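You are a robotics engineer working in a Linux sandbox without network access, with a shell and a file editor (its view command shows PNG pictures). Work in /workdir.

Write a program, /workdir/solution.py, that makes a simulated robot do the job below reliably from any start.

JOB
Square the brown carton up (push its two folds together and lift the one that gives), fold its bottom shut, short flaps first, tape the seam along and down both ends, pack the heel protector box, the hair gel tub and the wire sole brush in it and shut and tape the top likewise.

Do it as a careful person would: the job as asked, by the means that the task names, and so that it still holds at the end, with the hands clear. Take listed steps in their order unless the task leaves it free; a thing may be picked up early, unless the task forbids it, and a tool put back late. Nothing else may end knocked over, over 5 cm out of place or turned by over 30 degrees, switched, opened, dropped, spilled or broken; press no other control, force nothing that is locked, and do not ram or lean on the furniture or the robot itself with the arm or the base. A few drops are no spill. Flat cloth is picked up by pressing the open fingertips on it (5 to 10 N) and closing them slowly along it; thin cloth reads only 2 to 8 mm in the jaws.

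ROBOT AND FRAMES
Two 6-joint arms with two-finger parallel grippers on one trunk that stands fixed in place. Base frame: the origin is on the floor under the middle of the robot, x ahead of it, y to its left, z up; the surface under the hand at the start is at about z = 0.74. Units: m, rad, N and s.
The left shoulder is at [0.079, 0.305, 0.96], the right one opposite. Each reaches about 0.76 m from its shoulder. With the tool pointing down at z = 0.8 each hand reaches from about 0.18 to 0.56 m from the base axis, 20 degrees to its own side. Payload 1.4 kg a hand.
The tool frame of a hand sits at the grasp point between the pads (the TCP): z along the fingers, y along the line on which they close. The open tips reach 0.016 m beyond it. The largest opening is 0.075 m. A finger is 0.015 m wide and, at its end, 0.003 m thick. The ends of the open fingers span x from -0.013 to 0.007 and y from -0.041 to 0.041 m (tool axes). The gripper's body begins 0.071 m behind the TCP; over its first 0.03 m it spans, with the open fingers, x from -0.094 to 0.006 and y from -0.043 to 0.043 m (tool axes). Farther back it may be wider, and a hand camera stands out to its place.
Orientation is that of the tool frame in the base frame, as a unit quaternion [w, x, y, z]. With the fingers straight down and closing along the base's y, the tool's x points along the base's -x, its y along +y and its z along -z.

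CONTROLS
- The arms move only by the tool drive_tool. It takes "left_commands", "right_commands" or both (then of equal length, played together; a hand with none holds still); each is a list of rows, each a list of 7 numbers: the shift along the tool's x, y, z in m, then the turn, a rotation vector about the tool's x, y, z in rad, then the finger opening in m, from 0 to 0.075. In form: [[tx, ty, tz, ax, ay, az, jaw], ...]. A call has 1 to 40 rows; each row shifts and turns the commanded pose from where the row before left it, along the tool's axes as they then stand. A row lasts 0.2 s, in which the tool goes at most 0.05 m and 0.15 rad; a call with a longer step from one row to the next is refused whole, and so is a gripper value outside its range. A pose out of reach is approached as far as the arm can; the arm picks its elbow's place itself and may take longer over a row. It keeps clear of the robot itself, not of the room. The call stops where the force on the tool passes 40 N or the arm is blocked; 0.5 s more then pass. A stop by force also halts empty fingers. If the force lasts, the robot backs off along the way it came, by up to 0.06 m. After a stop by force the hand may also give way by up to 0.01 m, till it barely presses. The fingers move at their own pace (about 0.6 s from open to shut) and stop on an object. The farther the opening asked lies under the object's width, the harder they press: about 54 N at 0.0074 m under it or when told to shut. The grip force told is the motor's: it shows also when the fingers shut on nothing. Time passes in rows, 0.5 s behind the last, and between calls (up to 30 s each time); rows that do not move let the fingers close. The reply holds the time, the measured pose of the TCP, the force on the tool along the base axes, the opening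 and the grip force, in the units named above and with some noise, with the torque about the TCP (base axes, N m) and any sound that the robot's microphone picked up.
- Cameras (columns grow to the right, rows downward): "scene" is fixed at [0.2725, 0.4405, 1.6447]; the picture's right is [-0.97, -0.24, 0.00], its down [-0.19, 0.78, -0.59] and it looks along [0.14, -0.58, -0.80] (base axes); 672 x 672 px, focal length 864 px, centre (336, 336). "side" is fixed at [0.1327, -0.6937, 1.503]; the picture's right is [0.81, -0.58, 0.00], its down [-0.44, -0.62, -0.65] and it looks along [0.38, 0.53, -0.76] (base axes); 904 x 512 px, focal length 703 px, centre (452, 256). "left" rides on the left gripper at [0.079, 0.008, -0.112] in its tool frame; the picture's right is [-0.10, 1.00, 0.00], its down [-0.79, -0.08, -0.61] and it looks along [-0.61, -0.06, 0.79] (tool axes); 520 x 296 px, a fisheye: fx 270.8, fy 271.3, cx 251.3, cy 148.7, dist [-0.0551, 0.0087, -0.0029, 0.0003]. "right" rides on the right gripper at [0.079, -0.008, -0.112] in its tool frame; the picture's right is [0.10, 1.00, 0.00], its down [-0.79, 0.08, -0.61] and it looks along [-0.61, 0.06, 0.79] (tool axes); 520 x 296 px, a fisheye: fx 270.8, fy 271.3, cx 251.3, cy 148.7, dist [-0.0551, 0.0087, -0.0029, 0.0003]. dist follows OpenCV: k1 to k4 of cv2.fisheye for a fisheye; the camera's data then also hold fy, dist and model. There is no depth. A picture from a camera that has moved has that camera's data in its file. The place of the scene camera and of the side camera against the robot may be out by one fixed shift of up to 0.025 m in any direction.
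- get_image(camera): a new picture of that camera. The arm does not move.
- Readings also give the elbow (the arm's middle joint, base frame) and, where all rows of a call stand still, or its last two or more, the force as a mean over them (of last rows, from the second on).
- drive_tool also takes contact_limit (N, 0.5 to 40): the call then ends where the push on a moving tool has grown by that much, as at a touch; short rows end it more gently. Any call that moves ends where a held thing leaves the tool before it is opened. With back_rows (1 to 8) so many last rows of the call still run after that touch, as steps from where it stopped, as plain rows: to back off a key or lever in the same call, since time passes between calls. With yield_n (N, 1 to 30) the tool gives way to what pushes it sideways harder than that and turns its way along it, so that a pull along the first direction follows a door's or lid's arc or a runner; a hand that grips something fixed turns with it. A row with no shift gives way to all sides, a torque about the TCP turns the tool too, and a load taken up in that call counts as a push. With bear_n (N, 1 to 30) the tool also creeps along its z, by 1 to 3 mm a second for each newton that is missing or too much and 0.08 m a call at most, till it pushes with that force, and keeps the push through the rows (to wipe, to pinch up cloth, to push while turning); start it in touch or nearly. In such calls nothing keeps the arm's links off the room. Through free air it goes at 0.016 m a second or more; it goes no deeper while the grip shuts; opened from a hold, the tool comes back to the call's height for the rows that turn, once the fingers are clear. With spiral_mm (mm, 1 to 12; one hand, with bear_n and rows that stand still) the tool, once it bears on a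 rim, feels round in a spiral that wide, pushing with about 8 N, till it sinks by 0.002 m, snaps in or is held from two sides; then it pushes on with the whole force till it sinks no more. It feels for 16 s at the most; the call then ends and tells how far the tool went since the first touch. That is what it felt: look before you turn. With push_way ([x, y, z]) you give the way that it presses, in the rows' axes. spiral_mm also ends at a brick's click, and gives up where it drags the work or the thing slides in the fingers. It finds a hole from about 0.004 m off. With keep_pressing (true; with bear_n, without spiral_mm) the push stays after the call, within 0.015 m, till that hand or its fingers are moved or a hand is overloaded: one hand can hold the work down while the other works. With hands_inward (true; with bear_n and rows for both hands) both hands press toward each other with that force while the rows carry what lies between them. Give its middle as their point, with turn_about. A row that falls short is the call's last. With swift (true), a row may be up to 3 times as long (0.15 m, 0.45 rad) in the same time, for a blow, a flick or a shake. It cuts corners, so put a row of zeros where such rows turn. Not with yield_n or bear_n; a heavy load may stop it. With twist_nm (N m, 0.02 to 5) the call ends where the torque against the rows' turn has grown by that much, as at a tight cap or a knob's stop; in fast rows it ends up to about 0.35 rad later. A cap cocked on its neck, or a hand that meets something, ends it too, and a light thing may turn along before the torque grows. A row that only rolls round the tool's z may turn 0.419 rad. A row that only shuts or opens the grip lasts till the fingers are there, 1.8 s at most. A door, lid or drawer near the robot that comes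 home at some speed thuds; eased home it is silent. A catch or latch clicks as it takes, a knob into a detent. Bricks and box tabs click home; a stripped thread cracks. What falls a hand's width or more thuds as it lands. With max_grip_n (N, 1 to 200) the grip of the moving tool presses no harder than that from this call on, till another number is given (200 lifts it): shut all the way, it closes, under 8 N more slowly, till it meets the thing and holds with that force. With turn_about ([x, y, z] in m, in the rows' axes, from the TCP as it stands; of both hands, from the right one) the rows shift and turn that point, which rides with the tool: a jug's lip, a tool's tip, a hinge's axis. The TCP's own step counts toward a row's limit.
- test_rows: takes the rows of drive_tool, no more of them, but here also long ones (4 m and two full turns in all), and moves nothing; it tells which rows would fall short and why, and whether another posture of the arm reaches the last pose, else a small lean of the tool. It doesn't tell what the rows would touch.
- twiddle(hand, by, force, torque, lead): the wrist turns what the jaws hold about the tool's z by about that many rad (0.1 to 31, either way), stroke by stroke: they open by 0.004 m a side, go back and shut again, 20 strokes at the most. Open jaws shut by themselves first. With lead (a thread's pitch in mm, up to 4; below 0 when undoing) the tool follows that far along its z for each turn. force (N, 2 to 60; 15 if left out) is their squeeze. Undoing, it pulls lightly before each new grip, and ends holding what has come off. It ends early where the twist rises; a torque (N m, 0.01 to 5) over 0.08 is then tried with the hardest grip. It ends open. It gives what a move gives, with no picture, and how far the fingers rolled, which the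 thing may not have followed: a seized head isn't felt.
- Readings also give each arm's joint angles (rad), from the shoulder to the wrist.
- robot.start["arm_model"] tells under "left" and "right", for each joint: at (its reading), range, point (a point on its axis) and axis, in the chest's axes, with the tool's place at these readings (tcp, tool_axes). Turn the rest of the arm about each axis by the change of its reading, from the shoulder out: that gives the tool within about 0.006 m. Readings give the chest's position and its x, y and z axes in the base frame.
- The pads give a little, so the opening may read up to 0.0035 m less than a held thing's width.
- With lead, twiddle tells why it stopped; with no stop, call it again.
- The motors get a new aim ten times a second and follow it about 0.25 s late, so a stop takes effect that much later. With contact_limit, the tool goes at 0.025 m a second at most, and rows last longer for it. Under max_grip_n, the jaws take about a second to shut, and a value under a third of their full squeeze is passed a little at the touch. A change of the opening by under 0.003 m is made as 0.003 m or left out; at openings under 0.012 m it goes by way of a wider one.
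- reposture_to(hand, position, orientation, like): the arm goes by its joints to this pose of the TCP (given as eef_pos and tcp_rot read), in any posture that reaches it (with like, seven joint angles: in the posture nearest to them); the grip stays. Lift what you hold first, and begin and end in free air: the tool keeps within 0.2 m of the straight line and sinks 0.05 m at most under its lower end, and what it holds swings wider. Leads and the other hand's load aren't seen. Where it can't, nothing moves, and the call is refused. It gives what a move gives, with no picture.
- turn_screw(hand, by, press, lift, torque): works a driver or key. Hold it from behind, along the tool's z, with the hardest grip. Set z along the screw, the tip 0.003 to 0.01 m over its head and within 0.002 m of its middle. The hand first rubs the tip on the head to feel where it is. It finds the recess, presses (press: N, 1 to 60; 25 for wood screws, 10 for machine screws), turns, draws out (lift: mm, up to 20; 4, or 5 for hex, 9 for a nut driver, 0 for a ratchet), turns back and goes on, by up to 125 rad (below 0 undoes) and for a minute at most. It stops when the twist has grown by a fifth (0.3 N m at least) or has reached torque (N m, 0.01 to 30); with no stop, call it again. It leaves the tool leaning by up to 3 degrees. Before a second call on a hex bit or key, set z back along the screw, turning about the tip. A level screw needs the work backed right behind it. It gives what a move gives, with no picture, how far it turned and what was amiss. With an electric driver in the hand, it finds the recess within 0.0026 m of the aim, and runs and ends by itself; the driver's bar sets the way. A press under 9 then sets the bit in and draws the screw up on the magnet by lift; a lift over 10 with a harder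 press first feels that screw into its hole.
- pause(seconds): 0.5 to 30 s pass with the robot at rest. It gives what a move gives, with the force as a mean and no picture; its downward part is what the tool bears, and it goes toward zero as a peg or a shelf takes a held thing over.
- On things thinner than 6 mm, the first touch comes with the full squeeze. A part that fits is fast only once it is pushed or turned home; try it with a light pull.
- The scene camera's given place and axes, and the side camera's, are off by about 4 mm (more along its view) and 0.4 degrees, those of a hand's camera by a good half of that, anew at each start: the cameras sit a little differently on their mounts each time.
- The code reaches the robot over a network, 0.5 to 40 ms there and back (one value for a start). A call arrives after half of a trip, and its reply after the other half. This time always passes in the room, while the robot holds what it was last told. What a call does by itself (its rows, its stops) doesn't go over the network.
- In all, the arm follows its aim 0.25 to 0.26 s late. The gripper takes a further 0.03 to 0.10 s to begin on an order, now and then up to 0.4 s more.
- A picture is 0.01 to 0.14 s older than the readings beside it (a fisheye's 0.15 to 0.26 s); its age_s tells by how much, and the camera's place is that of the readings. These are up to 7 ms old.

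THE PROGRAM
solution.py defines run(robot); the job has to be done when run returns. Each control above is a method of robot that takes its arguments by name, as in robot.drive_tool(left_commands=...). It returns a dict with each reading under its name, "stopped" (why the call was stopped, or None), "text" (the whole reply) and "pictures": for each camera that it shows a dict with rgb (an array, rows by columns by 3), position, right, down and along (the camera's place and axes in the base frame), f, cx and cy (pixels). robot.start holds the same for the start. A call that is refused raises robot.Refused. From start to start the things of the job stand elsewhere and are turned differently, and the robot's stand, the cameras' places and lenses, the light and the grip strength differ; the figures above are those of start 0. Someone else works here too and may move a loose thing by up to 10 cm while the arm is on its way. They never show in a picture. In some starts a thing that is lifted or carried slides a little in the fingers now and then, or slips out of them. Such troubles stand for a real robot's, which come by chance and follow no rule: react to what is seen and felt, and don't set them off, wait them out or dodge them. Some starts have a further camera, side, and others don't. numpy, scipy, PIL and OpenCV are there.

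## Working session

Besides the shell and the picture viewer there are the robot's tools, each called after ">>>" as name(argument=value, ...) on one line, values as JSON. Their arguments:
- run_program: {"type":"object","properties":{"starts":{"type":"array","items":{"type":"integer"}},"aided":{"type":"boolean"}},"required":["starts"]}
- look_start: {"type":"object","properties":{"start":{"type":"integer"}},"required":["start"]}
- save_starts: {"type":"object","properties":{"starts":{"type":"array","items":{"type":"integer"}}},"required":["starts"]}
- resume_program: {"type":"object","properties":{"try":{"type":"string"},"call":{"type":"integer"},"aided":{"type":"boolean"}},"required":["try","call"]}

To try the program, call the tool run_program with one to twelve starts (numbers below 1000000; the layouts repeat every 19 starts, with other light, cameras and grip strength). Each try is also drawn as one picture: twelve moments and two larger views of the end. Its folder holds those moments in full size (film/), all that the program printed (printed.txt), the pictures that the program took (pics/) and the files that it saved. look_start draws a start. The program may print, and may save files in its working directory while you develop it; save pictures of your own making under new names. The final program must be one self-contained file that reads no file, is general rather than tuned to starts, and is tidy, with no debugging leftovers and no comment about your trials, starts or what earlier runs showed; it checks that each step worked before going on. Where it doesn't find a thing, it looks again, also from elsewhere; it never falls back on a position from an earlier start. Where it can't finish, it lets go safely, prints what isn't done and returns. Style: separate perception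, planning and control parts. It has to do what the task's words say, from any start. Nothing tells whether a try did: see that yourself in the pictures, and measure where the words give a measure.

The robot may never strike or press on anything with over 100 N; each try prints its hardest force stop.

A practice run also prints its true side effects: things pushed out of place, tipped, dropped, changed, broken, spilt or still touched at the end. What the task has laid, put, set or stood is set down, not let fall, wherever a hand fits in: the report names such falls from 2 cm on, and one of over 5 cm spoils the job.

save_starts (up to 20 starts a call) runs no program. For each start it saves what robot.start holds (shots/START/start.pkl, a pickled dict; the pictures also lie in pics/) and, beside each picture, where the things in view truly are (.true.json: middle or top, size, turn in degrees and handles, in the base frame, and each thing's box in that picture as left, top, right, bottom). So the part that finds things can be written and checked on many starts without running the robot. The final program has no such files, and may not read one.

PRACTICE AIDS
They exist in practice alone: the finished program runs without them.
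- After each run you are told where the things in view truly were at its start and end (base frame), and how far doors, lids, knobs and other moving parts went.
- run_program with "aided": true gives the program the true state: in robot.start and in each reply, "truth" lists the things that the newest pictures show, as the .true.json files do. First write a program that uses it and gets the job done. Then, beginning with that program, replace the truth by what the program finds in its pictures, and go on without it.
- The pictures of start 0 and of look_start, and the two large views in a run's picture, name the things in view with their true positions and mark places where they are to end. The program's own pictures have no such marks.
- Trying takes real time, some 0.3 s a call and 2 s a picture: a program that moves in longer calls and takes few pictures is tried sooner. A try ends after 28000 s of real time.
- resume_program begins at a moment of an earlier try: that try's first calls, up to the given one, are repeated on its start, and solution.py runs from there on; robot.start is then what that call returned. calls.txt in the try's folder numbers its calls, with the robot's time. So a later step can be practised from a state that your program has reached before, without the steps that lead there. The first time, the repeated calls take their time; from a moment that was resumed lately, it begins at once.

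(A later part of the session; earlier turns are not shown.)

```bash
cd /workdir; cat src/a_geom.py src/b0_camera.py src/b1_things.py src/b8_space.py
```

```text
import math

import cv2
import numpy as np
from scipy import ndimage, optimize
from scipy.spatial.transform import Rotation

# =============================================================================
# Geometry
# =============================================================================

X, Y, Z = np.eye(3)
DEG = math.pi / 180


def vec(*v):
    return np.array(v, float)


def unit(v):
    v = np.asarray(v, float)
    return v / np.linalg.norm(v, axis=-1, keepdims=True)


def wrap(a):
    return (a + math.pi) % (2 * math.pi) - math.pi


def rot(turn):
    """The matrix of a rotation vector, or a stack of them."""
    turn = np.asarray(turn, float)
    if turn.ndim == 1:
        return cv2.Rodrigues(turn)[0]
    return Rotation.from_rotvec(turn.reshape(-1, 3)).as_matrix().reshape(*turn.shape, 3)


def rotvec(R):
    return Rotation.from_matrix(R).as_rotvec()


def pose(p=(0, 0, 0), R=np.eye(3)):
    p = np.asarray(p, float)
    T = np.zeros(np.broadcast_shapes(p.shape[:-1], R.shape[:-2]) + (4, 4))
    T[..., :3, :3], T[..., :3, 3], T[..., 3, 3] = R, p, 1
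    return T


def inverse(T):
    R = np.swapaxes(T[..., :3, :3], -1, -2)
    return pose(-(R @ T[..., :3, 3:])[..., 0], R)


def apply(T, points):
    """Points moved by a pose; a stack of poses gives a stack of results."""
    points = np.asarray(points, float)
    shift = T[..., :3, 3] if points.ndim == 1 else T[..., None, :3, 3]
    return points @ np.swapaxes(T[..., :3, :3], -1, -2) + shift


def shifted(T, shift):
    return pose(T[..., :3, 3] + shift, T[..., :3, :3])


def turn_about(point, turn):
    R = rot(turn)
    return pose(point - R @ point, R)


def blend(A, B, s):
    turn = rotvec(A[:3, :3].T @ B[:3, :3])
    return pose((1 - s) * A[:3, 3] + s * B[:3, 3], A[:3, :3] @ rot(s * turn))


def gap(A, B):
    """Distance and angle between two poses."""
    return (float(np.linalg.norm(A[:3, 3] - B[:3, 3])),
            float(np.linalg.norm(rotvec(A[:3, :3].T @ B[:3, :3]))))


def yaw_of(T):
    return math.atan2(T[1, 0], T[0, 0])


def axes(z, y):
    """Tool axes with the fingers along z, closing along y as nearly as can be."""
    z = unit(z)
    x = unit(np.cross(y, z))
    return np.stack(np.broadcast_arrays(x, np.cross(z, x), z), -1)


def hand(yaw=0.0, pitch=0.0, lean=0.0):
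    """Fingers down, facing yaw; then their tips swung forward (pitch) and to the left (lean)."""
    return rot(Z * yaw) @ rot(X * lean) @ rot(-Y * pitch) @ np.diag([-1.0, 1.0, -1.0])


class Kinematics:
    """Closed-form model of one arm, with the measures that the robot tells."""

    def __init__(self, model, chest):
        used = [0, 1, 3, 4, 5, 6]
        self.at = np.array(model["at"])[used]
        self.limits = np.array(model["range"])[used]
        self.points = np.array(model["point"])[used] + chest
        self.axes = np.array([unit(a) for a in np.array(model["axis"])[used]])
        self.twists = np.zeros((6, 4, 4))
        self.twists[:, :3, :3] = np.cross(np.eye(3), self.axes[:, None])
        self.twists[:, :3, 3] = np.cross(self.points, self.axes)
        self.home = pose(np.array(model["tcp"]) + chest,
                         Rotation.from_matrix(np.array(model["tool_axes"]).T).as_matrix())
        base, shoulder, elbow, wrist, _, roll = self.points
        along = self.home[:3, 2]
        centre = roll + along * ((self.points[4] - roll) @ along)
        self.centre = apply(inverse(self.home), centre)
        self.base = base
        self.shoulder = (np.linalg.norm((shoulder - base)[:2]), shoulder[2])
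        self.links = [np.linalg.norm(b - a) for a, b in ((shoulder, elbow), (elbow, wrist), (wrist, centre))]
        self.signs, self.zero = np.ones(6), np.zeros(6)
        angles = self._angles(self.home)[0]
        for i in range(6):
            moved = self.forward(self.at + 0.05 * np.eye(6)[i])
            self.signs[i] = np.sign(self._angles(moved)[0][i] - angles[i])
        self.zero = self.at - self.signs * angles

    def frames(self, q):
        """The rigid motion of every link away from the posture of the model."""
        turns = (q - self.at)[..., None, None]
        steps = np.eye(4) + np.sin(turns) * self.twists + (1 - np.cos(turns)) * (self.twists @ self.twists)
        for i in range(1, 6):
            steps[..., i, :, :] = steps[..., i - 1, :, :] @ steps[..., i, :, :]
        return steps

    def forward(self, q):
        return self.frames(q)[..., -1, :, :] @ self.home

    def jacobian(self, q, point):
        """Six columns: how a point on the tool shifts (top) and the tool turns (bottom) with each joint."""
        frames = self.frames(q)
        axis = (frames[..., :3, :3] @ self.axes[:, :, None])[..., 0]
        on_axis = (frames[..., :3, :3] @ self.points[:, :, None])[..., 0] + frames[..., :3, 3]
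        return np.swapaxes(np.concatenate([np.cross(axis, point[..., None, :] - on_axis), axis], -1), -1, -2)

    def _angles(self, T):
        """Angles of the links in the arm's plane, and how much stretch is left (m)."""
        centre = apply(T, self.centre) - self.base * vec(1, 1, 0)
        heading = np.arctan2(centre[..., 1], centre[..., 0])
        local = rot(-heading[..., None] * Z) @ T[..., :3, :3]
        x, z = local[..., 0], local[..., 2]
        third = np.arctan2(z[..., 0], z[..., 2]) % (2 * math.pi)
        swing = np.arcsin(np.clip(z[..., 1], -1, 1))
        normal = np.cos(third)[..., None] * X - np.sin(third)[..., None] * Z
        roll = np.arctan2((np.cross(normal, x) * z).sum(-1), (normal * x).sum(-1))
        a, b, c = self.links
        r = np.hypot(centre[..., 0], centre[..., 1]) - self.shoulder[0] - c * np.sin(third)
        h = centre[..., 2] - self.shoulder[1] - c * np.cos(third)
        d = np.hypot(r, h)
        bend = np.arccos(np.clip((d * d - a * a - b * b) / (2 * a * b), -1, 1))
        first = np.arctan2(r, h) - np.arctan2(b * np.sin(bend), a + b * np.cos(bend))
        return np.stack([heading, first, bend, wrap(third - first - bend), swing, roll], -1), a + b - d

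    def joints(self, T):
        return self.zero + self.signs * self._angles(T)[0]

    def slack(self, q):
        """How far (rad) a posture is from the nearest joint limit, or from a straight elbow."""
        return np.minimum(np.minimum(q - self.limits[:, 0], self.limits[:, 1] - q).min(-1), q[..., 2] - 0.3)

    def margin(self, T):
        """The slack at a tool pose; below 0 the pose is out of reach."""
        angles, stretch = self._angles(T)
        return np.minimum(self.slack(self.zero + self.signs * angles), 50 * stretch - 0.1)


# =============================================================================
# Perception
# =============================================================================

class View:
    """One picture with the camera that took it."""

    def __init__(self, picture, name=""):
        self.name = name
        self.rgb = np.ascontiguousarray(picture["rgb"])
        self.height, self.width = self.rgb.shape[:2]
        turn = np.column_stack([picture["right"], picture["down"], picture["along"]])
        self.pose = pose(picture["position"], Rotation.from_matrix(turn).as_matrix())
        self.focal = vec(picture["f"], picture.get("fy", picture["f"]))
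        self.centre = vec(picture["cx"], picture["cy"]) - 0.5
        self.dist = np.array(picture["dist"]) if picture.get("model") == "fisheye" else None

    @property
    def place(self):
        return self.pose[:3, 3]

    def _bent(self, angle):
        a2 = angle * angle
        k = self.dist
        return angle * (1 + a2 * (k[0] + a2 * (k[1] + a2 * (k[2] + a2 * k[3]))))

    def project(self, points):
        p = (np.asarray(points, float) - self.place) @ self.pose[:3, :3]
        if self.dist is None:
            return p[..., :2] / np.maximum(p[..., 2:], 1e-6) * self.focal + self.centre
        r = np.maximum(np.linalg.norm(p[..., :2], axis=-1, keepdims=True), 1e-9)
        angle = np.minimum(np.arctan2(r, p[..., 2:]), 1.7)
        return p[..., :2] / r * self._bent(angle) * self.focal + self.centre

    def rays(self, pixels):
        d = (np.asarray(pixels, float) - self.centre) / self.focal
        if self.dist is None:
            p = np.concatenate([d, np.ones_like(d[..., :1])], -1)
            p /= np.linalg.norm(p, axis=-1, keepdims=True)
        else:
            r = np.maximum(np.linalg.norm(d, axis=-1, keepdims=True), 1e-9)
            angle = r.copy()
            for _ in range(8):
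                angle = angle + (r - self._bent(angle))
            p = np.concatenate([d / r * np.sin(angle), np.cos(angle)], -1)
        return p @ self.pose[:3, :3].T

    def on_level(self, pixels, z):
        """Where the pixels' rays meet the level plane at that height."""
        d = self.rays(pixels)
        return self.place + d * ((z - self.place[2]) / np.minimum(d[..., 2:], -1e-6))

    def inside(self, pixels, border=0):
        return ((pixels[..., 0] >= border) & (pixels[..., 0] <= self.width - 1 - border)
                & (pixels[..., 1] >= border) & (pixels[..., 1] <= self.height - 1 - border))

    def sample(self, image, points):
        """The image's values at a two-dimensional array of points in space."""
        pixels = np.clip(self.project(points), -9, 4000).astype(np.float32)
        return cv2.remap(image, pixels[..., 0], pixels[..., 1], cv2.INTER_LINEAR)


TABLE = 0.74
RIGHT, FAR, LEFT, NEAR = range(4)


class Block:
    """A box that the arms keep clear of."""

    def __init__(self, frame, size):
        self.frame, self.half = frame, np.asarray(size, float) / 2


TABLE_TOP = Block(pose((0.73, 0, TABLE - 0.05)), (1.0, 2.4, 0.1))
TRUNK = [Block(pose((-0.115, 0, 0.58)), (0.6, 1.0, 0.6)), Block(pose((-0.1, 0, 1.2)), (0.2, 0.08, 1.0))]


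class Carton:
    """The carton: origin in its middle, x along the long walls, z from the bottom to the top.

    Sides 0 to 3 face +x, +y, -x and -y. The ends are -1 (bottom) and 1 (top). The skew is how far the short walls
    are from square, and a flap's angle counts inward from the plane of its wall.
    """

    LENGTH, WIDTH, CARD, FLAP = 0.2, 0.13, 0.0036, 0.066
    HINGE = (0.0443, 0.0482)  # from the middle to the flaps of a short and of a long wall

    def __init__(self, frame, skew=0.0, flaps=None):
        self.frame, self.skew = frame, skew
        self.flaps = {end: np.zeros(4) if flaps is None else np.array(flaps[end], float) for end in (-1, 1)}

    def moved(self, frame):
        return Carton(frame, self.skew, self.flaps)

    def folded(self, angles):
        """The same carton with some of the flaps at its +z end, by side, at other angles."""
        other = self.moved(self.frame)
        for side, angle in angles.items():
            other.flaps[1][side] = angle
        return other

    @classmethod
    def lying(cls, x, y, yaw, skew=0.0):
        """The carton on its near wall, whose middle is at x and y, with the +z end to the right of its x."""
        turn = rot(Z * yaw) @ rot(X * math.pi / 2)
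        middle = vec(math.sin(skew), math.cos(skew), 0) * cls.WIDTH / 2 + Y * cls.CARD
        return cls(pose(vec(x, y, TABLE) + turn @ middle, turn), skew)

    def standing(self, x, y, yaw):
        """The same carton stood on its -z end."""
        shut = self.flaps[-1][FAR] > 45 * DEG
        return self.moved(pose((x, y, TABLE + self.HINGE[1] + (self.CARD if shut else self.FLAP)), rot(Z * yaw)))

    def flipped(self):
        """The same carton with the names of its two ends exchanged."""
        flaps = {end: self.flaps[-end][[RIGHT, NEAR, LEFT, FAR]] for end in (-1, 1)}
        return Carton(self.frame @ pose(R=rot(X * math.pi)), -self.skew, flaps)

    def reversed(self):
        """The same carton with the names of its opposite sides exchanged."""
        return Carton(self.frame @ pose(R=rot(Z * math.pi)), self.skew, {end: np.roll(self.flaps[end], 2) for end in (-1, 1)})

    @property
    def foot(self):
        """Of a lying carton: x, y and yaw of the wall that it lies on."""
        return (*self.wall(NEAR)[:2, 3], yaw_of(self.frame))

    def span(self, side):
        return self.LENGTH if side % 2 else self.WIDTH

    def wall(self, side, end=1):
        """A wall's frame: origin in the middle of its inner face, y outward, z toward that end."""
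        sin, cos = math.sin(self.skew), math.cos(self.skew)
        sign = 1 if side < 2 else -1
        middle, out = (vec(sin, cos, 0) * self.WIDTH / 2, Y) if side % 2 else (X * self.LENGTH / 2, vec(cos, -sin, 0))
        return self.frame @ pose(sign * middle, axes(Z * end, sign * out))

    def flap(self, side, end, angle=None):
        """A flap's frame: origin in the middle of its hinge, y outward, z toward its free edge."""
        angle = self.flaps[end][side] if angle is None else angle
        return self.wall(side, end) @ pose(Z * self.HINGE[side % 2], rot(X * angle))

    def panels(self):
        """The walls (side, 0) and the flaps (side, end) as blocks."""
        out = {}
        for side in range(4):
            out[side, 0] = Block(self.wall(side) @ pose(Y * self.CARD / 2),
                                 (self.span(side), self.CARD, 2 * self.HINGE[side % 2]))
            for end in (-1, 1):
                out[side, end] = Block(self.flap(side, end) @ pose((0, self.CARD / 2, self.FLAP / 2)),
                                       (self.span(side) - 0.005, self.CARD, self.FLAP))
        return out


class Gun:
    """The tape gun as it lies on its side: origin in its middle, x to its nose, z up. It tapes toward its -y."""

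    LEVEL, WEIGHT, HEAVY_AT = TABLE + 0.029, 3.6, vec(0.015, 0, 0)
    ROLLER, RADIUS, HANDLE = vec(0.1415, -0.0505, 0), 0.012, 0.022
    BALLS = np.array([(x, -0.0177, 0, 0.015) for x in (-0.145, -0.12, -0.095, -0.07)]
                     + [(0.034 + 0.032 * math.cos(a), 0.008 + 0.032 * math.sin(a), 0, 0.029) for a in np.arange(8) * math.pi / 4]
                     + [(0.1, -0.035, 0, 0.028), (0.135, -0.045, 0, 0.026), (-0.02, -0.01, -0.007, 0.022)])
    # The hand can take it in the first ways where it lies, but can tape with it only in the last.
    CARRYING = np.array([pose((-0.062, -0.0177, 0), hand(0, pitch * DEG)) for pitch in (-16, -8, 0, 10, 20, 30)])
    TAPING = pose([(-0.048, -0.0177, -0.002)], rot(-Y * 15 * DEG) @ hand(math.pi))

    @classmethod
    def lying(cls, x, y, yaw):
        return pose((x, y, cls.LEVEL), rot(Z * yaw))

    @staticmethod
    def blocks(frame):
        return [Block(frame @ pose(middle), size) for middle, size in (((-0.09, -0.0177, -0.007), (0.13, 0.024, 0.044)),
                                                                       ((0.034, 0.008, 0), (0.11, 0.11, 0.058)),
                                                                       ((0.11, -0.035, 0), (0.09, 0.056, 0.058)))]


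class Good:
    """A thing to be packed: origin in the middle of its underside, x along its length.

    The fingertips take it at grip. In the carton they set it down at slot, with the hand leaning so far to the near side.
    """

    def __init__(self, name, size, ways, grip, slot, lean):
        self.name, self.size, self.grip, self.slot, self.lean = name, vec(*size), vec(*grip), vec(*slot), lean * DEG
        self.alike = pose(R=rot(np.outer(np.arange(ways) * 2 * math.pi / ways, Z)))  # turns that leave its shape the same
        self.jaw = min(0.075, size[1] + 0.026)
        reach = (size[0] - size[1]) / 2
        self.balls = np.array([(x, 0, size[2] / 2, 0.6 * size[1]) for x in np.linspace(-reach, reach, 5)])

    def block(self, frame):
        return Block(frame @ pose(Z * self.size[2] / 2), self.size)


# Nothing tall may lie at the left end of the carton, where a flap is bent far in.
BOX = Good("heel protector box", (0.075, 0.05, 0.032), 2, (0.012, 0, 0.018), (-0.028, -0.017), -1)
TUB = Good("hair gel tub", (0.054, 0.054, 0.037), 24, (0, 0, 0.022), (0.062, -0.017), -2)
BRUSH = Good("wire sole brush", (0.14, 0.03, 0.026), 2, (0.02, 0, 0.003), (0.035, 0.037), 18)
GOODS = (BOX, TUB, BRUSH)


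# =============================================================================
# Planning: the room that the arms need
# =============================================================================

class Body:
    """The links and the hand of one arm as balls: rows of x, y, z and radius."""

    UPRIGHT = vec(0, 0, math.pi / 2, 0, math.pi / 2, 0)
    # Link, and the ball's place ahead of and above the shoulder in the upright posture.
    LINKS = [(0, -0.02, -0.055, 0.06), (0, 0, 0, 0.05), (1, 0, 0.09, 0.04), (1, 0, 0.18, 0.04), (1, 0, 0.264, 0.052), (2, 0.05, 0.315, 0.048),
             (2, 0.11, 0.324, 0.036), (2, 0.155, 0.324, 0.036), (2, 0.2, 0.324, 0.036), (2, 0.245, 0.324, 0.046),
             (3, 0.315, 0.372, 0.038), (4, 0.319, 0.324, 0.038)]
    PALM = ([(-0.044, 0, -0.128, 0.033), (0.08, 0, -0.114, 0.018), (0.045, 0, -0.12, 0.008), (0.015, 0, -0.125, 0.008)]
            + [(x, y, -0.084, 0.019) for x in (-0.077, -0.044, -0.011) for y in (-0.026, 0, 0.026)]
            + [(-0.088, y, -0.076, 0.009) for y in (-0.037, -0.012, 0.012, 0.037)])
    FINGER = np.array([(-0.003, 0.002, 0.011, 0.005), (-0.0035, 0.0025, 0.0055, 0.006), (-0.004, 0.003, 0.0, 0.007),
                       (-0.006, 0.004, -0.0075, 0.008), (-0.008, 0.005, -0.015, 0.009), (-0.0085, 0.006, -0.024, 0.01),
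                       (-0.009, 0.007, -0.033, 0.011), (-0.026, 0.007, -0.036, 0.011), (-0.0105, 0.008, -0.045, 0.012),
                       (-0.012, 0.009, -0.056, 0.013), (-0.04, 0.009, -0.056, 0.013), (-0.068, 0.009, -0.06, 0.013)])
    FIXED = 2  # so many of the first balls stay where they are
    ENDS = 14  # so many of the last balls are the slim ends of the two fingers
    GUARD = vec(*[0.008] * 10, 0.026, 0.01)  # the robot keeps its links so much farther from the other arm

    def __init__(self, kin):
        self.kin = kin
        back = [inverse(T) for T in kin.frames(self.UPRIGHT)]
        shoulder = apply(inverse(back[0]), kin.points[1])
        self.owner = [link[0] for link in self.LINKS]
        self.centres = np.array([(*apply(back[i], shoulder + vec(x, 0, z)), 1) for i, x, z, _ in self.LINKS])
        self.radii = [link[3] for link in self.LINKS]

    def hand(self, jaw):
        fingers = np.stack([(self.FINGER + vec(0, jaw / 2, 0, 0)) * vec(1, s, 1, 1) for s in (1, -1)], 1)
        return np.vstack([self.PALM, fingers[::-1].reshape(-1, 4)])

    def balls(self, q, held):
        """The arm's balls in a posture, followed by those that ride on the tool."""
        frames = self.kin.frames(q)
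        links = (frames[..., self.owner, :, :] @ self.centres[:, :, None])[..., 0]
        links[..., 3] = self.radii
        return np.concatenate([links, placed(frames[..., -1, :, :] @ self.kin.home, held)], -2)


def placed(T, balls):
    balls = np.asarray(balls, float).reshape(-1, 4)
    centres = apply(T, balls[:, :3])
    return np.concatenate([centres, np.broadcast_to(balls[:, 3:], centres.shape[:-1] + (1,))], -1)


def guarded(balls):
    """An arm's balls as large as the other arm has to take them."""
    balls = balls.copy()
    balls[..., :len(Body.GUARD), 3] += Body.GUARD
    return balls


def apart(a, b):
    """The least distance between two sets of balls."""
    p, q = a[..., :3], b[..., :3]
    squares = (p * p).sum(-1)[..., None] + (q * q).sum(-1)[..., None, :] - 2 * p @ np.swapaxes(q, -1, -2)
    return (np.sqrt(np.maximum(squares, 0)) - a[..., :, None, 3] - b[..., None, :, 3]).min((-1, -2))


class Obstacles:
    """Blocks to keep clear of, blocks that the fingertips may touch, and perhaps the other arm's balls."""

    ARM_GAP = 0.006

    def __init__(self, blocks, balls=None, touched=()):
        self.count = len(blocks)
        blocks = [*blocks, *touched]
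        back = inverse(np.array([b.frame for b in blocks]))
        self.turns, self.shifts = back[:, :3, :3].reshape(-1, 3).T, back[:, :3, 3].ravel()
        self.halves = np.array([b.half for b in blocks]).ravel()
        self.balls = balls

    def distances(self, balls):
        """Rows for the balls, columns for the blocks."""
        d = np.abs(balls[..., :3] @ self.turns + self.shifts) - self.halves
        x, y, z = d[..., 0::3], d[..., 1::3], d[..., 2::3]
        outside = np.sqrt(np.maximum(x, 0) ** 2 + np.maximum(y, 0) ** 2 + np.maximum(z, 0) ** 2)
        d = outside + np.minimum(np.maximum(np.maximum(x, y), z), 0) - balls[..., 3:]
        d[..., -Body.ENDS:, self.count:] = np.inf
        return d

    def room(self, balls):
        room = self.distances(balls[..., Body.FIXED:, :]).min((-1, -2))
        return room if self.balls is None else np.minimum(room, apart(guarded(balls), self.balls) - self.ARM_GAP)


def find_route(body, held, obstacles, start, goal, wanted=0.03):
    """Postures that lead from one posture to another with room to spare, or None."""
    kin = body.kin
    low, high = np.minimum(kin.limits[:, 0] + 0.1, np.minimum(start, goal)), np.maximum(kin.limits[:, 1] - 0.1, np.maximum(start, goal))
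    low[2] = min(0.5, start[2], goal[2])
    weights = vec(0.45, 0.45, 0.35, 0.2, 0.17, 0.08)
    ends = [(q, obstacles.room(body.balls(q, held)) - 0.002) for q in (start, goal)]
    rng = np.random.default_rng(0)

    def length(a, b):
        return np.linalg.norm((a - b) * weights, axis=-1)

    def fits(q):
        need = min(wanted, *(room + 0.15 * length(q, end) for end, room in ends))
        balls = body.balls(q, held)
        return obstacles.room(balls) >= need and np.linalg.norm(balls[len(body.LINKS) - 1, :2] - kin.base[:2]) > 0.1

    def clear(a, b):
        count = math.ceil(length(a, b) / 0.012)
        return all(fits(a + (b - a) * k / count) for k in rng.permutation(count) + 1)

    def chain(tree, i):
        return [] if i is None else chain(tree, tree[1][i]) + [tree[0][i]]

    if clear(start, goal):
        return [start, goal]
    trees = [([start], [None]), ([goal], [None])]
    for attempt in range(1500):
        (nodes, parents), (others, _) = trees[attempt % 2], trees[1 - attempt % 2]
        spread = 0.25 + attempt / 1000
        target = np.clip(start + rng.uniform(-0.1, 1.1) * (goal - start) + rng.normal(0, spread, 6), low, high)
        near = int(length(np.array(nodes), target).argmin())
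        q = nodes[near] + (target - nodes[near]) * min(1.0, rng.uniform(0.04, 0.2) / max(length(nodes[near], target), 1e-9))
        if not clear(nodes[near], q):
            continue
        nodes.append(q)
        parents.append(near)
        meet = int(length(np.array(others), q).argmin())
        if clear(q, others[meet]):
            i, j = (len(nodes) - 1, meet) if attempt % 2 == 0 else (meet, len(nodes) - 1)
            route = chain(trees[0], i) + chain(trees[1], j)[::-1]
            break
    else:
        return None
    for _ in range(40):
        i, j = sorted(rng.integers(0, len(route) - 1, 2))
        a, b = (route[k] + rng.uniform() * (route[k + 1] - route[k]) for k in (i, j))
        if i < j and clear(a, b):
            route = route[:i + 1] + [a, b] + route[j + 1:]
    short = [0]
    while short[-1] < len(route) - 1:
        short.append(next(k for k in range(len(route) - 1, short[-1], -1)
                          if k == short[-1] + 1 or clear(route[short[-1]], route[k])))
    return [route[k] for k in short]
```

```bash
cd /workdir; sed -n 1,280p src/b9_plans.py
```

```text
# =============================================================================
# Planning: how to hold the hand
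# =============================================================================

def spread_turns():
    """Tool axes spread evenly over all ways in which the fingers point down or level."""
    out = []
    for slant in np.arange(0, 100, 9) * DEG:
        for heading in np.linspace(0, 2 * math.pi, max(1, round(36 * math.sin(slant))), endpoint=False):
            lean = rot(vec(math.sin(heading), -math.cos(heading), 0) * slant)
            out += [lean @ hand(roll) for roll in np.arange(-180, 180, 15) * DEG]
    return np.array(out)


TURNS = spread_turns()
TIP = vec(-0.003, 0, 0.016)  # the middle of the ends of the fingers
CAMERA = vec(0.079, 0, -0.112)
OPEN, SHUT, PINCH_JAW = 0.075, 0.0, 0.05
ALL = object()


def turns_about(y, slants=np.arange(-90, 91, 5) * DEG):
    """Tool axes for fingers that close along a level line, either way round."""
    return np.concatenate([rot(np.outer(slants, y)) @ axes(-Z, y * sign) for sign in (1, -1)])


def touching(point, normal, turns, jaw=0.0):
    """Tool poses whose fingertips just touch a face over one of its points."""
    proud = np.abs(normal @ turns)[..., :2] @ vec(0.007, jaw / 2 + 0.003)
    return pose(point + proud[..., None] * normal - turns @ TIP, turns)


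class Stage:
    """One moment of a move: the poses to choose from, the push to exert and what stands round the arm."""

    def __init__(self, poses, space, push=np.zeros(3)):
        self.poses, self.space, self.push = poses, space, push


def choose(arm, stages, jaw, cost=0.0, least=0.0):
    """The pick among the stages' poses that leaves most reach and room, as a path; None where there is none."""
    margin = np.min([arm.kin.margin(s.poses) for s in stages], 0)
    able = np.flatnonzero((margin > 0.05) & np.isfinite(cost))
    if not len(able):
        return None
    margin = np.min([arm.margin(s.poses[able], s.push) for s in stages], 0)
    score = np.where(margin > 0.05, 3 * np.minimum(margin, 0.3), -np.inf) - np.broadcast_to(cost, len(stages[0].poses))[able]
    order = np.argsort(-score)[:2000]
    able, score, held = able[order], score[order], arm.held(jaw)
    room = np.min([s.space.room(arm.body.balls(arm.kin.joints(s.poses[able]), held)) for s in stages], 0)
    score = np.where(room >= least, score + 75 * np.minimum(room, 0.02), -np.inf)
    best = int(score.argmax())
    arm.note = (round(float(margin[order][best]), 2), round(float(room[best]), 4), round(float(room.max()), 4))
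    return [(s.poses[able[best]], s.push) for s in stages] if np.isfinite(score[best]) else None


def around(blocks, carton=None, touched=(), balls=None, floors=()):
    """The blocks, the trunk and the carton as obstacles; fingertips may touch the table, the floors and the panels named."""
    panels = carton.panels() if carton else {}
    touched = panels if touched is ALL else touched
    return Obstacles([*blocks, *TRUNK, *(b for k, b in panels.items() if k not in touched)], balls,
                     [TABLE_TOP, *floors, *(panels[k] for k in touched)])


def clearance(carton, blocks):
    """How far the carton's panels stay from the blocks."""
    grid = np.array([(x, 0, z) for x in (-1, -0.5, 0, 0.5, 1) for z in (-1, 0, 1)])
    points = np.vstack([apply(panel.frame, grid * panel.half) for panel in carton.panels().values()])
    return Obstacles(blocks).distances(np.column_stack([points, np.zeros(len(points))])).min() if blocks else np.inf


def passes(carton, frames, blocks):
    """Whether the carton keeps clear of the blocks on its way through the frames."""
    return min(clearance(carton.moved(T), blocks) for T in frames) >= min(0.008, clearance(carton, blocks) - 0.001)


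def each(choices, turns):
    """Every one of the choices with every one of the turns, as two arrays of equal length."""
    choices = np.asarray(choices, float)
    return np.repeat(choices, len(turns), 0), np.tile(turns, (len(choices), 1, 1))


def balls_along(arm, path, jaw):
    return [arm.balls(T, jaw) for T, _ in path]


def facing(target, heading, slant, distance):
    """The tool pose from which the hand's camera sees a point, clear of the fingers, at a slant from straight down."""
    turn = hand(heading, slant - 21 * DEG)
    sight = hand(heading, slant)[:, 2]
    return pose(target - sight * distance - turn @ CAMERA, turn)


def plan_lookout(arm, target, blocks, balls):
    """A pose for a close look at a point from above."""
    ahead = math.atan2(*(target - arm.kin.base)[1::-1])
    aside, slant, distance = (a.ravel() for a in np.meshgrid(np.arange(-45, 46, 15) * DEG, np.arange(10, 51, 8) * DEG, (0.33, 0.37, 0.42)))
    poses = np.array([facing(target, *choice) for choice in zip(ahead + aside, slant, distance)])
    cost = 0.6 * np.abs(aside) + np.abs(slant - 22 * DEG) + 3 * distance
    return choose(arm, [Stage(poses, around(blocks, balls=balls))], OPEN, cost, 0.025)


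# =============================================================================
# Planning: squaring the carton and moving it
# =============================================================================

SQUEEZES = np.array([(2, 8), (3, 16), (5, 20), (9, 20), (14, 20), (20, 18), (28, 16), (38, 14), (50, 11), (65, 9), (80, 8),
                     (92, 6), (102, 3)]) * (DEG, 1)  # opening of the sleeve, and the push between its folds
SQUARING_PLACE = vec(0.435, -0.195, -99 * DEG)  # x, y and yaw
OVERBEND = np.array([105, 115, 125, 135, 141]) * DEG


def amiss(frame, goal):
    """How far a frame is from a goal, turn included."""
    far, turn = gap(frame, goal)
    return far + 0.2 * turn


def slides_toward(sheet, goal):
    """Places for the flat carton that are nearer to a goal, the best first."""
    turn = gap(sheet.frame, goal.frame)[1]
    frames = [shifted(blend(sheet.frame, goal.frame, share), (x, y, 0)) for share in np.array([1, 0.7, 0.45]) * min(1, 1 / max(turn, 1e-6))
              for x in (0, -0.025, 0.025) for y in (0, -0.025, 0.025, -0.06)]
    return [sheet.moved(T) for T in sorted(frames, key=lambda T: amiss(T, goal.frame))
            if amiss(T, goal.frame) < 0.75 * amiss(sheet.frame, goal.frame)]


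def plan_slide(left, right, sheet, goal, blocks):
    """Paths for two fingertips that press on the flat carton and drag it to another place.

    The fingers stand nearly upright on it, for their outer edges do not grip.
    """
    spots = np.array([(x, 0.007, z) for x in (-0.13, -0.065, 0, 0.065, 0.13) for z in (-0.085, 0, 0.085)])
    places = [sheet.moved(blend(sheet.frame, goal.frame, s)) for s in np.linspace(0, 1, 5)]
    if not passes(sheet, [place.frame for place in places], blocks):
        return None
    paths, pivot = {}, None
    for arm, outward in ((left, Y), (right, -Y)):
        spot, turns = each(spots, TURNS[(TURNS[:, 2, 2] < -0.75) & (np.abs(TURNS[:, 2, 1]) < 0.18)])
        cost = 3 + 3 * turns[:, 2, 2] + 2 * np.abs(turns[:, 2, 1]) - 4 * (spot @ (sheet.frame[:3, :3] + goal.frame[:3, :3]).T) @ outward
        if pivot is not None:
            cost = np.where(np.linalg.norm(spot - pivot, axis=1) > 0.16, cost, np.inf)
        others = balls_along(left, paths[left], SHUT) if paths else [None] * 9
        moments = [(places[0], 0.035, 0), (places[0], 0, 0), *((c, 0, 8) for c in places), (goal, 0, 0), (goal, 0.035, 0)]
        paths[arm] = choose(arm, [Stage(touching(apply(c.frame, spot) + Z * h, Z, turns), around(blocks, c, ALL, balls), -Z * push)
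                                  for (c, h, push), balls in zip(moments, others)], SHUT, cost, 0.004)
        if paths[arm] is None:
            return None
        pivot = apply(inverse(sheet.frame), apply(paths[arm][1][0], TIP))
    return paths


def plan_squeeze(left, right, sheet, blocks, gauge, least=0.0):
    """Paths that push the folds together: the left fingertip stays on the table and the right one lifts its fold.

    A fold gives only if it is pushed at the height of its crease. Both hands lean outward with one finger on the table,
    so that the edge of the other finger is at that height; gauge is the opening of the right hand for this. The right
    one goes on alone till the sleeve is bent so far over that it springs back to square, and then lets it come up.
    """
    u = sheet.frame[:3, 0]
    v = np.cross(Z, u)
    near_fold = vec(*sheet.foot[:2], TABLE + Carton.CARD) - u * Carton.LENGTH / 2
    yaws, signs = np.tile(np.arange(-24, 25, 4) * DEG, 2), np.repeat([1, -1], 13)

    def wall(opening):
        return u * math.cos(opening) + Z * math.sin(opening)

    def diagonal(opening):
        return u * Carton.LENGTH + wall(opening) * Carton.WIDTH

    def stage(edge, slant, jaw, opening, push):
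        turns = rot(np.outer(yaws, Z)) @ rot(v * slant) @ axes(-Z, np.outer(signs, u))
        to_edge = TIP - np.sign(slant) * np.outer(signs, Y) * (jaw / 2 + 0.003)
        back = np.sign(slant) * np.outer(0.007 * np.abs(np.sin(yaws)), u)
        sleeve = Carton.lying(*sheet.foot, math.pi / 2 - opening)
        return Stage(pose(edge + back - (turns @ to_edge[..., None])[..., 0], turns), around(blocks, sleeve, ALL), push)

    def far_stage(opening, push, offset=0.0):
        slant = np.interp(opening, (50 * DEG, 135 * DEG), (35 * DEG, 12 * DEG))
        return stage(near_fold + diagonal(opening) + offset, slant, gauge, opening, push)

    flat, lean = SQUEEZES[0, 0], 33 * DEG
    stages = [stage(near_fold + Z * h - u * 0.016, -lean, SHUT, flat, -Z * push) for h, push in ((0.04, 0), (0, 3))]
    stages += [stage(near_fold, -lean, SHUT, min(a, 85 * DEG), unit(diagonal(a)) @ u * u * push - Z * 3) for a, push in SQUEEZES]
    near = choose(left, stages, SHUT, np.abs(yaws), least)
    stages = [far_stage(flat, -Z * push, Z * h + u * 0.016) for h, push in ((0.04, 0), (0, 3))]
    stages += [far_stage(a, -unit(diagonal(a)) * push - Z * 3 * (a == flat)) for a, push in SQUEEZES]
    stages += [far_stage(a, -wall(a) * 6 + np.cross(wall(a), v) * 4.5) for a in OVERBEND]
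    stages += [far_stage(a * DEG, -wall(a * DEG) * push, Z * h) for a, push, h in ((120, 3, 0), (100, 1, 0.003), (85, 0, 0.01))]
    far = choose(right, stages, gauge, np.abs(yaws), least)
    return None if near is None or far is None else {left: near, right: far}


def squaring_place(left, right, sheet, blocks):
    """The flat carton at the place nearest to the best one where the hands have room to square it."""
    best = Carton.lying(*SQUARING_PLACE, sheet.skew)
    places = [Carton.lying(*(SQUARING_PLACE + vec(x, y, yaw * DEG)), sheet.skew)
              for x in (0, -0.015, 0.015, 0.03) for y in (0, 0.015, -0.015, 0.03, -0.03, -0.045) for yaw in (0, -6, 6)]
    places.sort(key=lambda place: amiss(place.frame, best.frame))
    return next((place for least in (0.01, 0.004) for place in places
                 if clearance(place, blocks) > 1.5 * least and plan_squeeze(left, right, place, blocks, 0.005, least)), best)


def pinches(offsets):
    """Ways to pinch a flap over its free edge, in the flap's frame, and how far along the edge each of them is."""
    slants = np.arange(-75, 76, 5) * DEG
    inward = np.outer(np.sin(slants), X) - np.outer(np.cos(slants), Z)
    along, turns = each(offsets, np.concatenate([axes(inward, Y), axes(inward, -Y)]))
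    return along, pose(np.outer(along, X) + vec(0, Carton.CARD / 2, 0.048), turns)


def plan_carry(arm, carton, goal, blocks, balls):
    """A path for a hand that pinches a long flap at the +z end, lifts the carton, turns it and sets it down.

    The hand cannot be held level near the table, so it bends the flap of a lying carton up a little as it takes it.
    """
    lying = carton.frame[2, 2] < 0.5
    level = TABLE + 0.15 if lying else carton.frame[2, 3] + 0.02
    lifted = [shifted(T, Z * (level - T[2, 3])) for T in (carton.frame, goal)]
    places = [*(blend(*lifted, s) for s in np.linspace(0.2 * lying, 1, 7)), shifted(goal, -Z * 0.003)]
    if not passes(carton, places, blocks):
        return None
    along, pinch = pinches(np.arange(-0.06, 0.061, 0.02))
    bend = -18 * DEG * lying
    moments = [(carton.frame, bend, 0.055), (carton.frame, bend, 0), *((T, 0, 0) for T in places), (places[-1], 0, 0.055)]
    for side in (FAR,) if lying else (FAR, NEAR):
        stages = []
        for T, angle, back in moments:
            there = carton.moved(T)
            solid = [panel for key, panel in there.panels().items() if key != (side, 1)]
            grip = there.flap(side, 1, there.flaps[1][side] + angle) @ pinch @ pose(-Z * back)
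            stages.append(Stage(grip, around(blocks + solid, balls=balls)))
        path = choose(arm, stages, PINCH_JAW, 6 * np.abs(along) + 0.5 * np.abs(pinch[:, 0, 2]), 0.002)
        if path:
            return path
    return None


def pushed(carton, side, aside, distance):
    """The standing carton after a push on a wall, so far from the wall's middle along its x."""
    wall = carton.wall(side)
    swing = -aside / 0.0078
    turn = swing * distance / (1 + abs(swing * aside))
    pivot = carton.frame[:3, 3] + wall[:3, 0] / swing
    return carton.moved(turn_about(pivot, Z * turn) @ carton.frame)


def pushes_toward(carton, x, y, yaw):
    """The pushes that bring the standing carton nearer to a place, the best first."""
    goal = carton.standing(x, y, yaw).frame
    pushes = [(side, share * carton.span(side), distance) for side in (LEFT, NEAR, RIGHT)
              for share in (-0.37, -0.15, 0.15, 0.37) for distance in np.arange(0.015, 0.11, 0.015)]
    rated = sorted((amiss(pushed(carton, *push).frame, goal), push) for push in pushes)
    return [push for left_over, push in rated if left_over < amiss(carton.frame, goal)]


def plan_nudge(arm, carton, side, aside, distance, blocks, balls):
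    """A path for a fingertip that gives such a push."""
    states = [pushed(carton, side, aside, d) for d in np.linspace(0, distance, 5)]
    if not passes(carton, [state.frame for state in states], blocks):
        return None
    moments = [(states[0], 0.025), (states[0], 0.012), *((state, 0) for state in states), (states[-1], 0.025)]
    stages = [Stage(touching(apply(state.wall(side), (aside, Carton.CARD + off, -0.01)), state.wall(side)[:3, 1], TURNS),
                    around(blocks, state, [(side, 0)], balls)) for state, off in moments]
    return choose(arm, stages, SHUT, 1 + TURNS[:, :, 2] @ states[2].wall(side)[:3, 1], 0.004)


def plan_clasp(left, right, carton, goal, blocks):
    """Paths for two hands that clasp the standing carton by its end walls and lay it on its far side.

    Only the pads grip the card, so each hand is open across a near corner, with the end of its outer pad on the wall.
    The carton is turned only part way in the air, and then rolled on over its edge.
    """
    edge = vec(0, Carton.WIDTH / 2 + Carton.CARD, -Carton.HINGE[1] - Carton.FLAP)
    landing = [shifted(goal @ turn_about(edge, X * a * DEG), -Z * 0.004) for a in (28, 19, 10, 0)]
    turning = [blend(carton.frame, landing[0], s) for s in np.linspace(0, 1, 6)]
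    places = [carton.frame, *(shifted(T, Z * (TABLE + 0.018 - apply(T, edge)[2])) for T in turning), *landing]
    if not passes(carton, places, blocks):
```

```bash
cd /workdir; sed -n 281,520p src/b9_plans.py
```

```text
        return None
    moments = [(places[0], 0.018, 0), (places[0], 0, 0), *((T, 0, 9) for T in places), (places[-1], 0, 0), (goal, 0.018, 0)]
    spin, sign, first, last, cant = (a.reshape(-1, 1) for a in np.meshgrid(
        np.arange(0, 360, 10) * DEG, (1, -1), *[np.array([28, 40, 52]) * DEG] * 2, np.arange(-16, 17, 8) * DEG))
    pad = TIP - sign * Y * OPEN / 2 - np.sign(cant) * X * 0.007
    paths = {}
    for arm, side, out in ((left, LEFT, -X), (right, RIGHT, X)):
        stages = []
        for i, (T, off, push) in enumerate(moments):
            slant = sign * (last + (first - last) * np.interp(i, (3, 8), (1, 0)))
            turns = moments[min(i, 9)][0][:3, :3] @ rot(spin * out) @ axes(-out, Z) @ rot(slant * X) @ rot(cant * Y)
            spot = apply(T, out * (Carton.LENGTH / 2 + Carton.CARD + off) + vec(0, -0.037, 0.008))
            stages.append(Stage(pose(spot - (turns @ pad[..., None])[..., 0], turns),
                                around(blocks, carton.moved(T), [(side, 0)]), -T[:3, :3] @ out * push))
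        paths[arm] = choose(arm, stages, OPEN, (np.abs(cant) + 0.3 * np.abs(first - last))[:, 0], 0.004)
        if paths[arm] is None:
            return None
    return paths


# =============================================================================
# Planning: shutting the flaps
# =============================================================================

SHORTS_IN = {LEFT: 90 * DEG, RIGHT: 90 * DEG}
BRACING = 42 * DEG  # from this angle on a short flap keeps the sleeve square
CREASE_JAW = 0.064


def plan_roll(arm, carton, side, blocks):
    """A path for fingers that pinch a long flap at its left end, turn it in about its hinge and let it come back.

    They point nearly along the hinge, or the broad side of the hand would meet the opposite flap.
    """
    along = np.sign(carton.flap(side, 1)[:3, 0] @ carton.frame[:3, 0])
    slants = np.arange(65, 111, 2.5) * DEG
    inward = np.outer(np.sin(slants), X * along) - np.outer(np.cos(slants), Z)
    pinch = pose((-along * 0.083, Carton.CARD / 2, 0.044), np.concatenate([axes(inward, Y), axes(inward, -Y)]))
    back = pinch @ pose(-Z * 0.05)
    first = carton.flaps[1][side]
    moments = [(first, back, 0), (first, pinch, 0), (first, pinch, 5)]
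    moments += [(a, pinch, 7) for a in np.linspace(first, 82 * DEG, 6)[1:]]
    moments += [(66 * DEG, pinch, 4), (42 * DEG, pinch, 0), (42 * DEG, back, 0)]
    stages = []
    for angle, grip, push in moments:
        state = carton.folded({**SHORTS_IN, side: angle})
        solid = [panel for key, panel in state.panels().items() if key not in ((side, 1), (side, 0), (LEFT, 1), (LEFT, 0))]
        stages.append(Stage(state.flap(side, 1) @ grip, around(blocks + solid), -Z * push))
    return choose(arm, stages, 0.01, 2 * np.tile(np.abs(slants - 85 * DEG), 2), 0.004)


def plan_brace(arm, carton, blocks):
    """A path for fingers that pinch the right flap and turn it part way in, where it keeps the sleeve square.

    The hand slants far to the near side, to leave room for the other one.
    """
    _, pinch = pinches([0.025 * np.sign(carton.flap(RIGHT, 1)[:3, 0] @ carton.frame[:3, 1])])
    square = Carton(carton.frame, 0.0, carton.flaps)
    first = carton.flaps[1][RIGHT]
    moments = [(carton, first, 0.05, 0), (carton, first, 0, 0), (square, first, 0, 2),
               *((square, a, 0, 2) for a in np.linspace(first, max(first, BRACING), 4)[1:]),
               *((square, max(first, 15 * DEG), *rest) for rest in ((0, 4), (0, 0), (0.05, 0)))]
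    stages = []
    for state, angle, back, push in moments:
        solid = [panel for key, panel in state.panels().items() if key != (RIGHT, 1)]
        stages.append(Stage(state.flap(RIGHT, 1, angle) @ shifted(pinch, Z * back), around(blocks + solid), -Z * push))
    return choose(arm, stages, 0.02, 10 * np.abs(stages[2].poses[:, :3, 2] @ carton.frame[:3, 1] - 0.8))


def plan_crease(arm, carton, side, blocks, early, late):
    """A path for open fingers that fold a short flap in and then pinch it against its wall, so that it stays down.

    One finger leads the flap and the other ends up outside the wall. The balls of the other arm are given for the time
    till the flap is level and for the time after.
    """
    wall, f = carton.wall(side), carton.frame[:3, 1]
    out = wall[:3, 1]
    turns = np.array([rot(out * pitch) @ rot(np.cross(Z, out) * lean) @ axes(-Z, out * sign) for sign in (1, -1)
                      for pitch in np.arange(-50, 51, 5) * DEG for lean in np.arange(5, 26, 5) * DEG])
    aside, turns = each(np.arange(-0.02, 0.031, 0.01), turns)
    inward = -turns[:, :, 1] * np.sign(turns[:, :, 1] @ out)[:, None]

    def stage(angle, point, finger, balls):
        state = carton.folded({side: angle})
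        poses = pose(point + np.outer(aside, f) - inward * finger - turns @ TIP, turns)
        return Stage(poses, around(blocks, state, [(side, 1)], balls))

    angles = np.linspace(min(carton.flaps[1][side], 90 * DEG), 90 * DEG, 6)
    stages = [stage(a, apply(carton.flap(side, 1, a), (0, Carton.CARD + off, 0.05)), CREASE_JAW / 2 + 0.004, early)
              for a, off in zip([angles[0], *angles], [0.016] + [0] * 6)]
    for angle, depth in ((110, 0.025), (130, 0.046), (130, -0.08)):
        stages.append(stage(angle * DEG, apply(wall, (0, -0.011, Carton.HINGE[0] - depth)), 0.0, late))
    stages.insert(0, Stage(shifted(stages[0].poses, Z * 0.03 + out * 0.01), stages[0].space))
    return choose(arm, stages, CREASE_JAW, 10 * np.abs(aside) + 2 * np.abs(inward[:, 2] - 0.25))


def plan_tuck(arm, carton, blocks, early, late):
    """A path for a fingertip that folds the right flap in and keeps it down while the near flap is turned over it.

    The balls of the other arm are given for the time before and the time after the short flap is down.
    """
    aside, turns = each((0.015, 0.025), TURNS[TURNS[:, 2, 2] < -0.6])

    def stage(angle, off, near, balls):
        state = carton.folded({RIGHT: angle, NEAR: near})
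        flap = state.flap(RIGHT, 1)
        share = np.clip(angle / (80 * DEG), 0, 1)
        point = apply(flap, (0, Carton.CARD + off, 0.047)) + np.outer(share * aside, carton.frame[:3, 1])
        return Stage(touching(point, flap[:3, 1], turns), around(blocks, state, [(RIGHT, 1)], balls))

    angles = np.linspace(min(carton.flaps[1][RIGHT], 80 * DEG), 102 * DEG, 7)
    stages = [stage(a, off, 0, early) for a, off in zip([angles[0], *angles], [0.018] + [0] * 7)]
    stages += [stage(angles[-1], 0, near * DEG, late) for near in (45, 80)]
    stages.append(Stage(shifted(stages[-1].poses, Z * 0.08), stages[-1].space))
    stages.insert(0, Stage(shifted(stages[0].poses, Z * 0.03 + carton.frame[:3, 0] * 0.01), stages[0].space))
    facing = -turns[:, :, 2] @ carton.flap(RIGHT, 1, angles[0])[:3, 1]
    return choose(arm, stages, SHUT, np.where(facing > 0.05, 1 + turns[:, 2, 2], np.inf), 0.002)


CLAMPING = [(0.075, OPEN), (0.035, OPEN), (0.025, 0.058), (0.014, 0.038), (0.005, 0.027), (-0.002, 0.027)]  # height, opening


def plan_clamp(arm, carton, blocks):
    """A path for open fingers that come down on both long flaps and draw together as these shut."""
    u, f = carton.frame[:3, 0], carton.frame[:3, 1]
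    turns = turns_about(f)
    shut = around(blocks, carton.folded(dict.fromkeys(range(4), 90 * DEG)), ALL)
    seam = apply(carton.frame, (-0.06, 0, Carton.HINGE[1] + Carton.CARD))
    stages = [Stage(touching(seam + Z * height, Z, turns), shut) for height, _ in CLAMPING]
    stages.append(Stage(stages[-1].poses, shut, -Z * 14))
    path = choose(arm, stages, 0.06, 2 * np.abs(turns[:, :, 2] @ u - 0.65))
    return path and path[:-1]


# =============================================================================
# Planning: taping
# =============================================================================

_END, _TOP = Carton.LENGTH / 2 + Carton.CARD + Gun.RADIUS, Carton.HINGE[1] + Carton.CARD + Gun.RADIUS
# The roller's x and z on the carton, the gun's tilt in degrees, and its push along x and downward.
UP_AND_ON = [(_END + 0.03, 0, 0, 0, 0), (_END, 0, 0, 0, 0), *((_END - 0.005, z, 0, -5, 0) for z in (0, 0.02, 0.04)),
             (_END - 0.005, _TOP - 0.005, 0, -2, 0), (0.095, _TOP + 0.002, 5, 0, 0), (0.07, _TOP, 8, 0, 0),
             (0.06, _TOP, 10, 0, 4), *((x, _TOP, 12, 0, 8) for x in (0.05, 0.03, 0.01))]
ALONG = [(x, _TOP, tilt, 0, 8) for x, tilt in ((-0.015, 22), (-0.04, 33), (-0.06, 44), (-0.08, 55))]
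OVER = [(-0.097, _TOP, 58, 0, 5), (-0.115, _TOP - 0.002, 60, 0, 1), (-_END - 0.01, 0.04, 62, 0, 0), (-_END - 0.006, 0.022, 62, 0, 0)]
DOWN = [(-_END, z, 62, 5, 0) for z in (0.022, 0.011, 0)]
CUTTING = [(-_END, 0, tilt, 2, 0) for tilt in (52, 44, 36, 28, 20)]


def plan_taping(carton, hold, moments):
    """The path of the hand for some moments of the taping; hold is the gun's frame in the hand's."""
    u = carton.frame[:3, 0]
    path = []
    for x, z, tilt, along, down in moments:
        turn = rot(np.cross(u, Z) * tilt * DEG) @ np.column_stack([-Z, u, np.cross(u, Z)])
        path.append((pose(apply(carton.frame, (x, 0, z)) - turn @ Gun.ROLLER, turn) @ inverse(hold), u * along - Z * down))
    return path


def plan_steady(arm, carton, blocks, balls):
    """A path for a fingertip that presses the shut carton on the table, beside the tape."""
    spot, turns = each([(x, y, Carton.HINGE[1] + Carton.CARD) for x in (-0.03, 0, 0.03, 0.06) for y in (0, 0.035)], TURNS[::2])
    space = around(blocks, carton, ALL, balls)
    stages = [Stage(touching(apply(carton.frame, spot) + Z * h, Z, turns), space, -Z * push) for h, push in ((0.03, 0), (0, 0), (0, 13))]
    return choose(arm, stages, SHUT, 1.5 * (1 + turns[:, 2, 2]), 0.004)


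# =============================================================================
# Planning: taking things and setting them down
# =============================================================================

STOWING_TILT = 12


def taking(grips, space):
    """The stages in which a thing is taken at one of the tool poses and lifted."""
    return [Stage(T, space) for T in (grips @ pose(-Z * 0.07), grips, shifted(grips, Z * 0.04))]


def plan_transfer(arm, grips, start, goal, space, jaw, cost=0.0):
    """A path that takes a thing by one of the grips, lifts it, sets it down at the goal and leaves it."""
    return choose(arm, taking(start @ grips, space) + taking(goal @ grips, space)[::-1], jaw, cost, 0.002)


def good_grips(point, tilts, leans=(0,)):
    """Grips across a good at a point, with the hand's camera toward its +x and raised by the tilts (degrees)."""
    turns = np.array([rot(X * lean * DEG) @ hand(math.pi) @ rot(Y * tilt * DEG) for tilt in tilts for lean in leans])
    return pose(point - turns @ TIP, turns)


def plan_stow(arm, carton, good):
    """A path that lowers a good to its slot in the carton.

    The hand only just fits between the short flaps: tilted, with its camera over the one that is nearer to the slot.
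    """
    yaws, end = np.arange(-8, 9, 2) * DEG, np.sign(good.slot[0])
    floor = Carton.CARD - Carton.HINGE[1] + good.grip[2]
    space = around([], carton, [(side, -1) for side in range(4)])
    entering = [((0.05 * end, y, floor + height), lean * DEG) for y, height, lean in ((0.004, 0.19, 16), (0.008, 0.135, 10), (0.005, 0.09, 4))]
    moments = entering + [((*good.slot, floor + height), good.lean) for height in (0.045, 0.03, 0.018, 0.008, 0)]
    stages = [Stage(carton.frame @ pose(place, rot(X * lean) @ rot(np.outer(yaws + math.pi * (end < 0), Z)))
                    @ good_grips(np.zeros(3), [STOWING_TILT]), space) for place, lean in moments]
    return choose(arm, stages, good.size[1], 8 * np.abs(yaws), -0.02)


def fetching_grips(good):
    """The grips by which a good can be stowed, and what speaks against each."""
    grips = good_grips(good.grip, STOWING_TILT + np.array([-6, 0, 6]), (-12, -6, 0, 6, 12))
    cost = 5 * np.abs(grips[:, 2, 0] - math.sin(STOWING_TILT * DEG)) + 5 * np.abs(grips[:, 2, 1])
    return (good.alike[:, None] @ grips).reshape(-1, 4, 4), np.tile(cost, len(good.alike))


def plan_fetch(arm, good, frame, space):
    grips, cost = fetching_grips(good)
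    return choose(arm, taking(frame @ grips, space), good.jaw, cost, 0.002)


def plan_relay(giver, taker, good, frame, board, blocks, carton):
    """A place where one hand can put a good down within reach of the other, and the path for that."""
    places = np.array([pose((x, y, TABLE), rot(Z * yaw)) for x in np.arange(0.3, 0.52, 0.03) for y in np.arange(-0.09, 0.2, 0.03)
                       for yaw in np.arange(0, 360, 20) * DEG])
    outline = np.array([(x, y, 0.004, 0) for x in (-0.5, -0.25, 0, 0.25, 0.5) for y in (-0.5, 0.5)]) * (*good.size[:2], 1, 1)
    on_board = (np.abs(placed(inverse(board.frame) @ places, outline)[..., :2]) < board.half[:2] - 0.006).all((1, 2))
    places[on_board, 2, 3] += 2 * board.half[2]
    clear = [Obstacles(these).distances(placed(places, outline)).min((1, 2)) for these in ([*blocks, *carton.panels().values()], [board])]
    places = places[(clear[0] > 0.025) & (on_board | (clear[1] > 0.015))]
    space = around(blocks, carton, floors=[board])
    grips, cost = fetching_grips(good)
    poses = places[:, None] @ grips[cost < 0.01][::max(1, len(good.alike) // 4)]
    margin = np.min([taker.kin.margin(stage.poses) for stage in taking(poses, space)], 0)
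    roomy = space.room(taker.body.balls(taker.kin.joints(poses), taker.held(good.jaw))) > 0.002
    margin = np.where(roomy, margin, 0).max(1)
    places, margin = places[margin > 0.2], margin[margin > 0.2]
    grips = (good.alike[::max(1, len(good.alike) // 8), None] @ good_grips(good.grip * Z, range(-40, 41, 10), range(-20, 21, 10))).reshape(-1, 4, 4)
    grips = grips[np.min([giver.kin.margin(stage.poses) for stage in taking(frame @ grips, space)], 0) > 0.05]
    which, grips = each(range(len(places)), grips)
    which = which.astype(int)
    cost = 2 + 2 * grips[:, 2, 2] + 3 * np.abs(grips[:, 2, 1]) - 3 * np.minimum(margin[which], 0.4)
    path = len(which) and plan_transfer(giver, grips, frame, places[which], space, good.jaw, cost)
    return path and (path[4][0] @ inverse(path[1][0]) @ frame, path)
```

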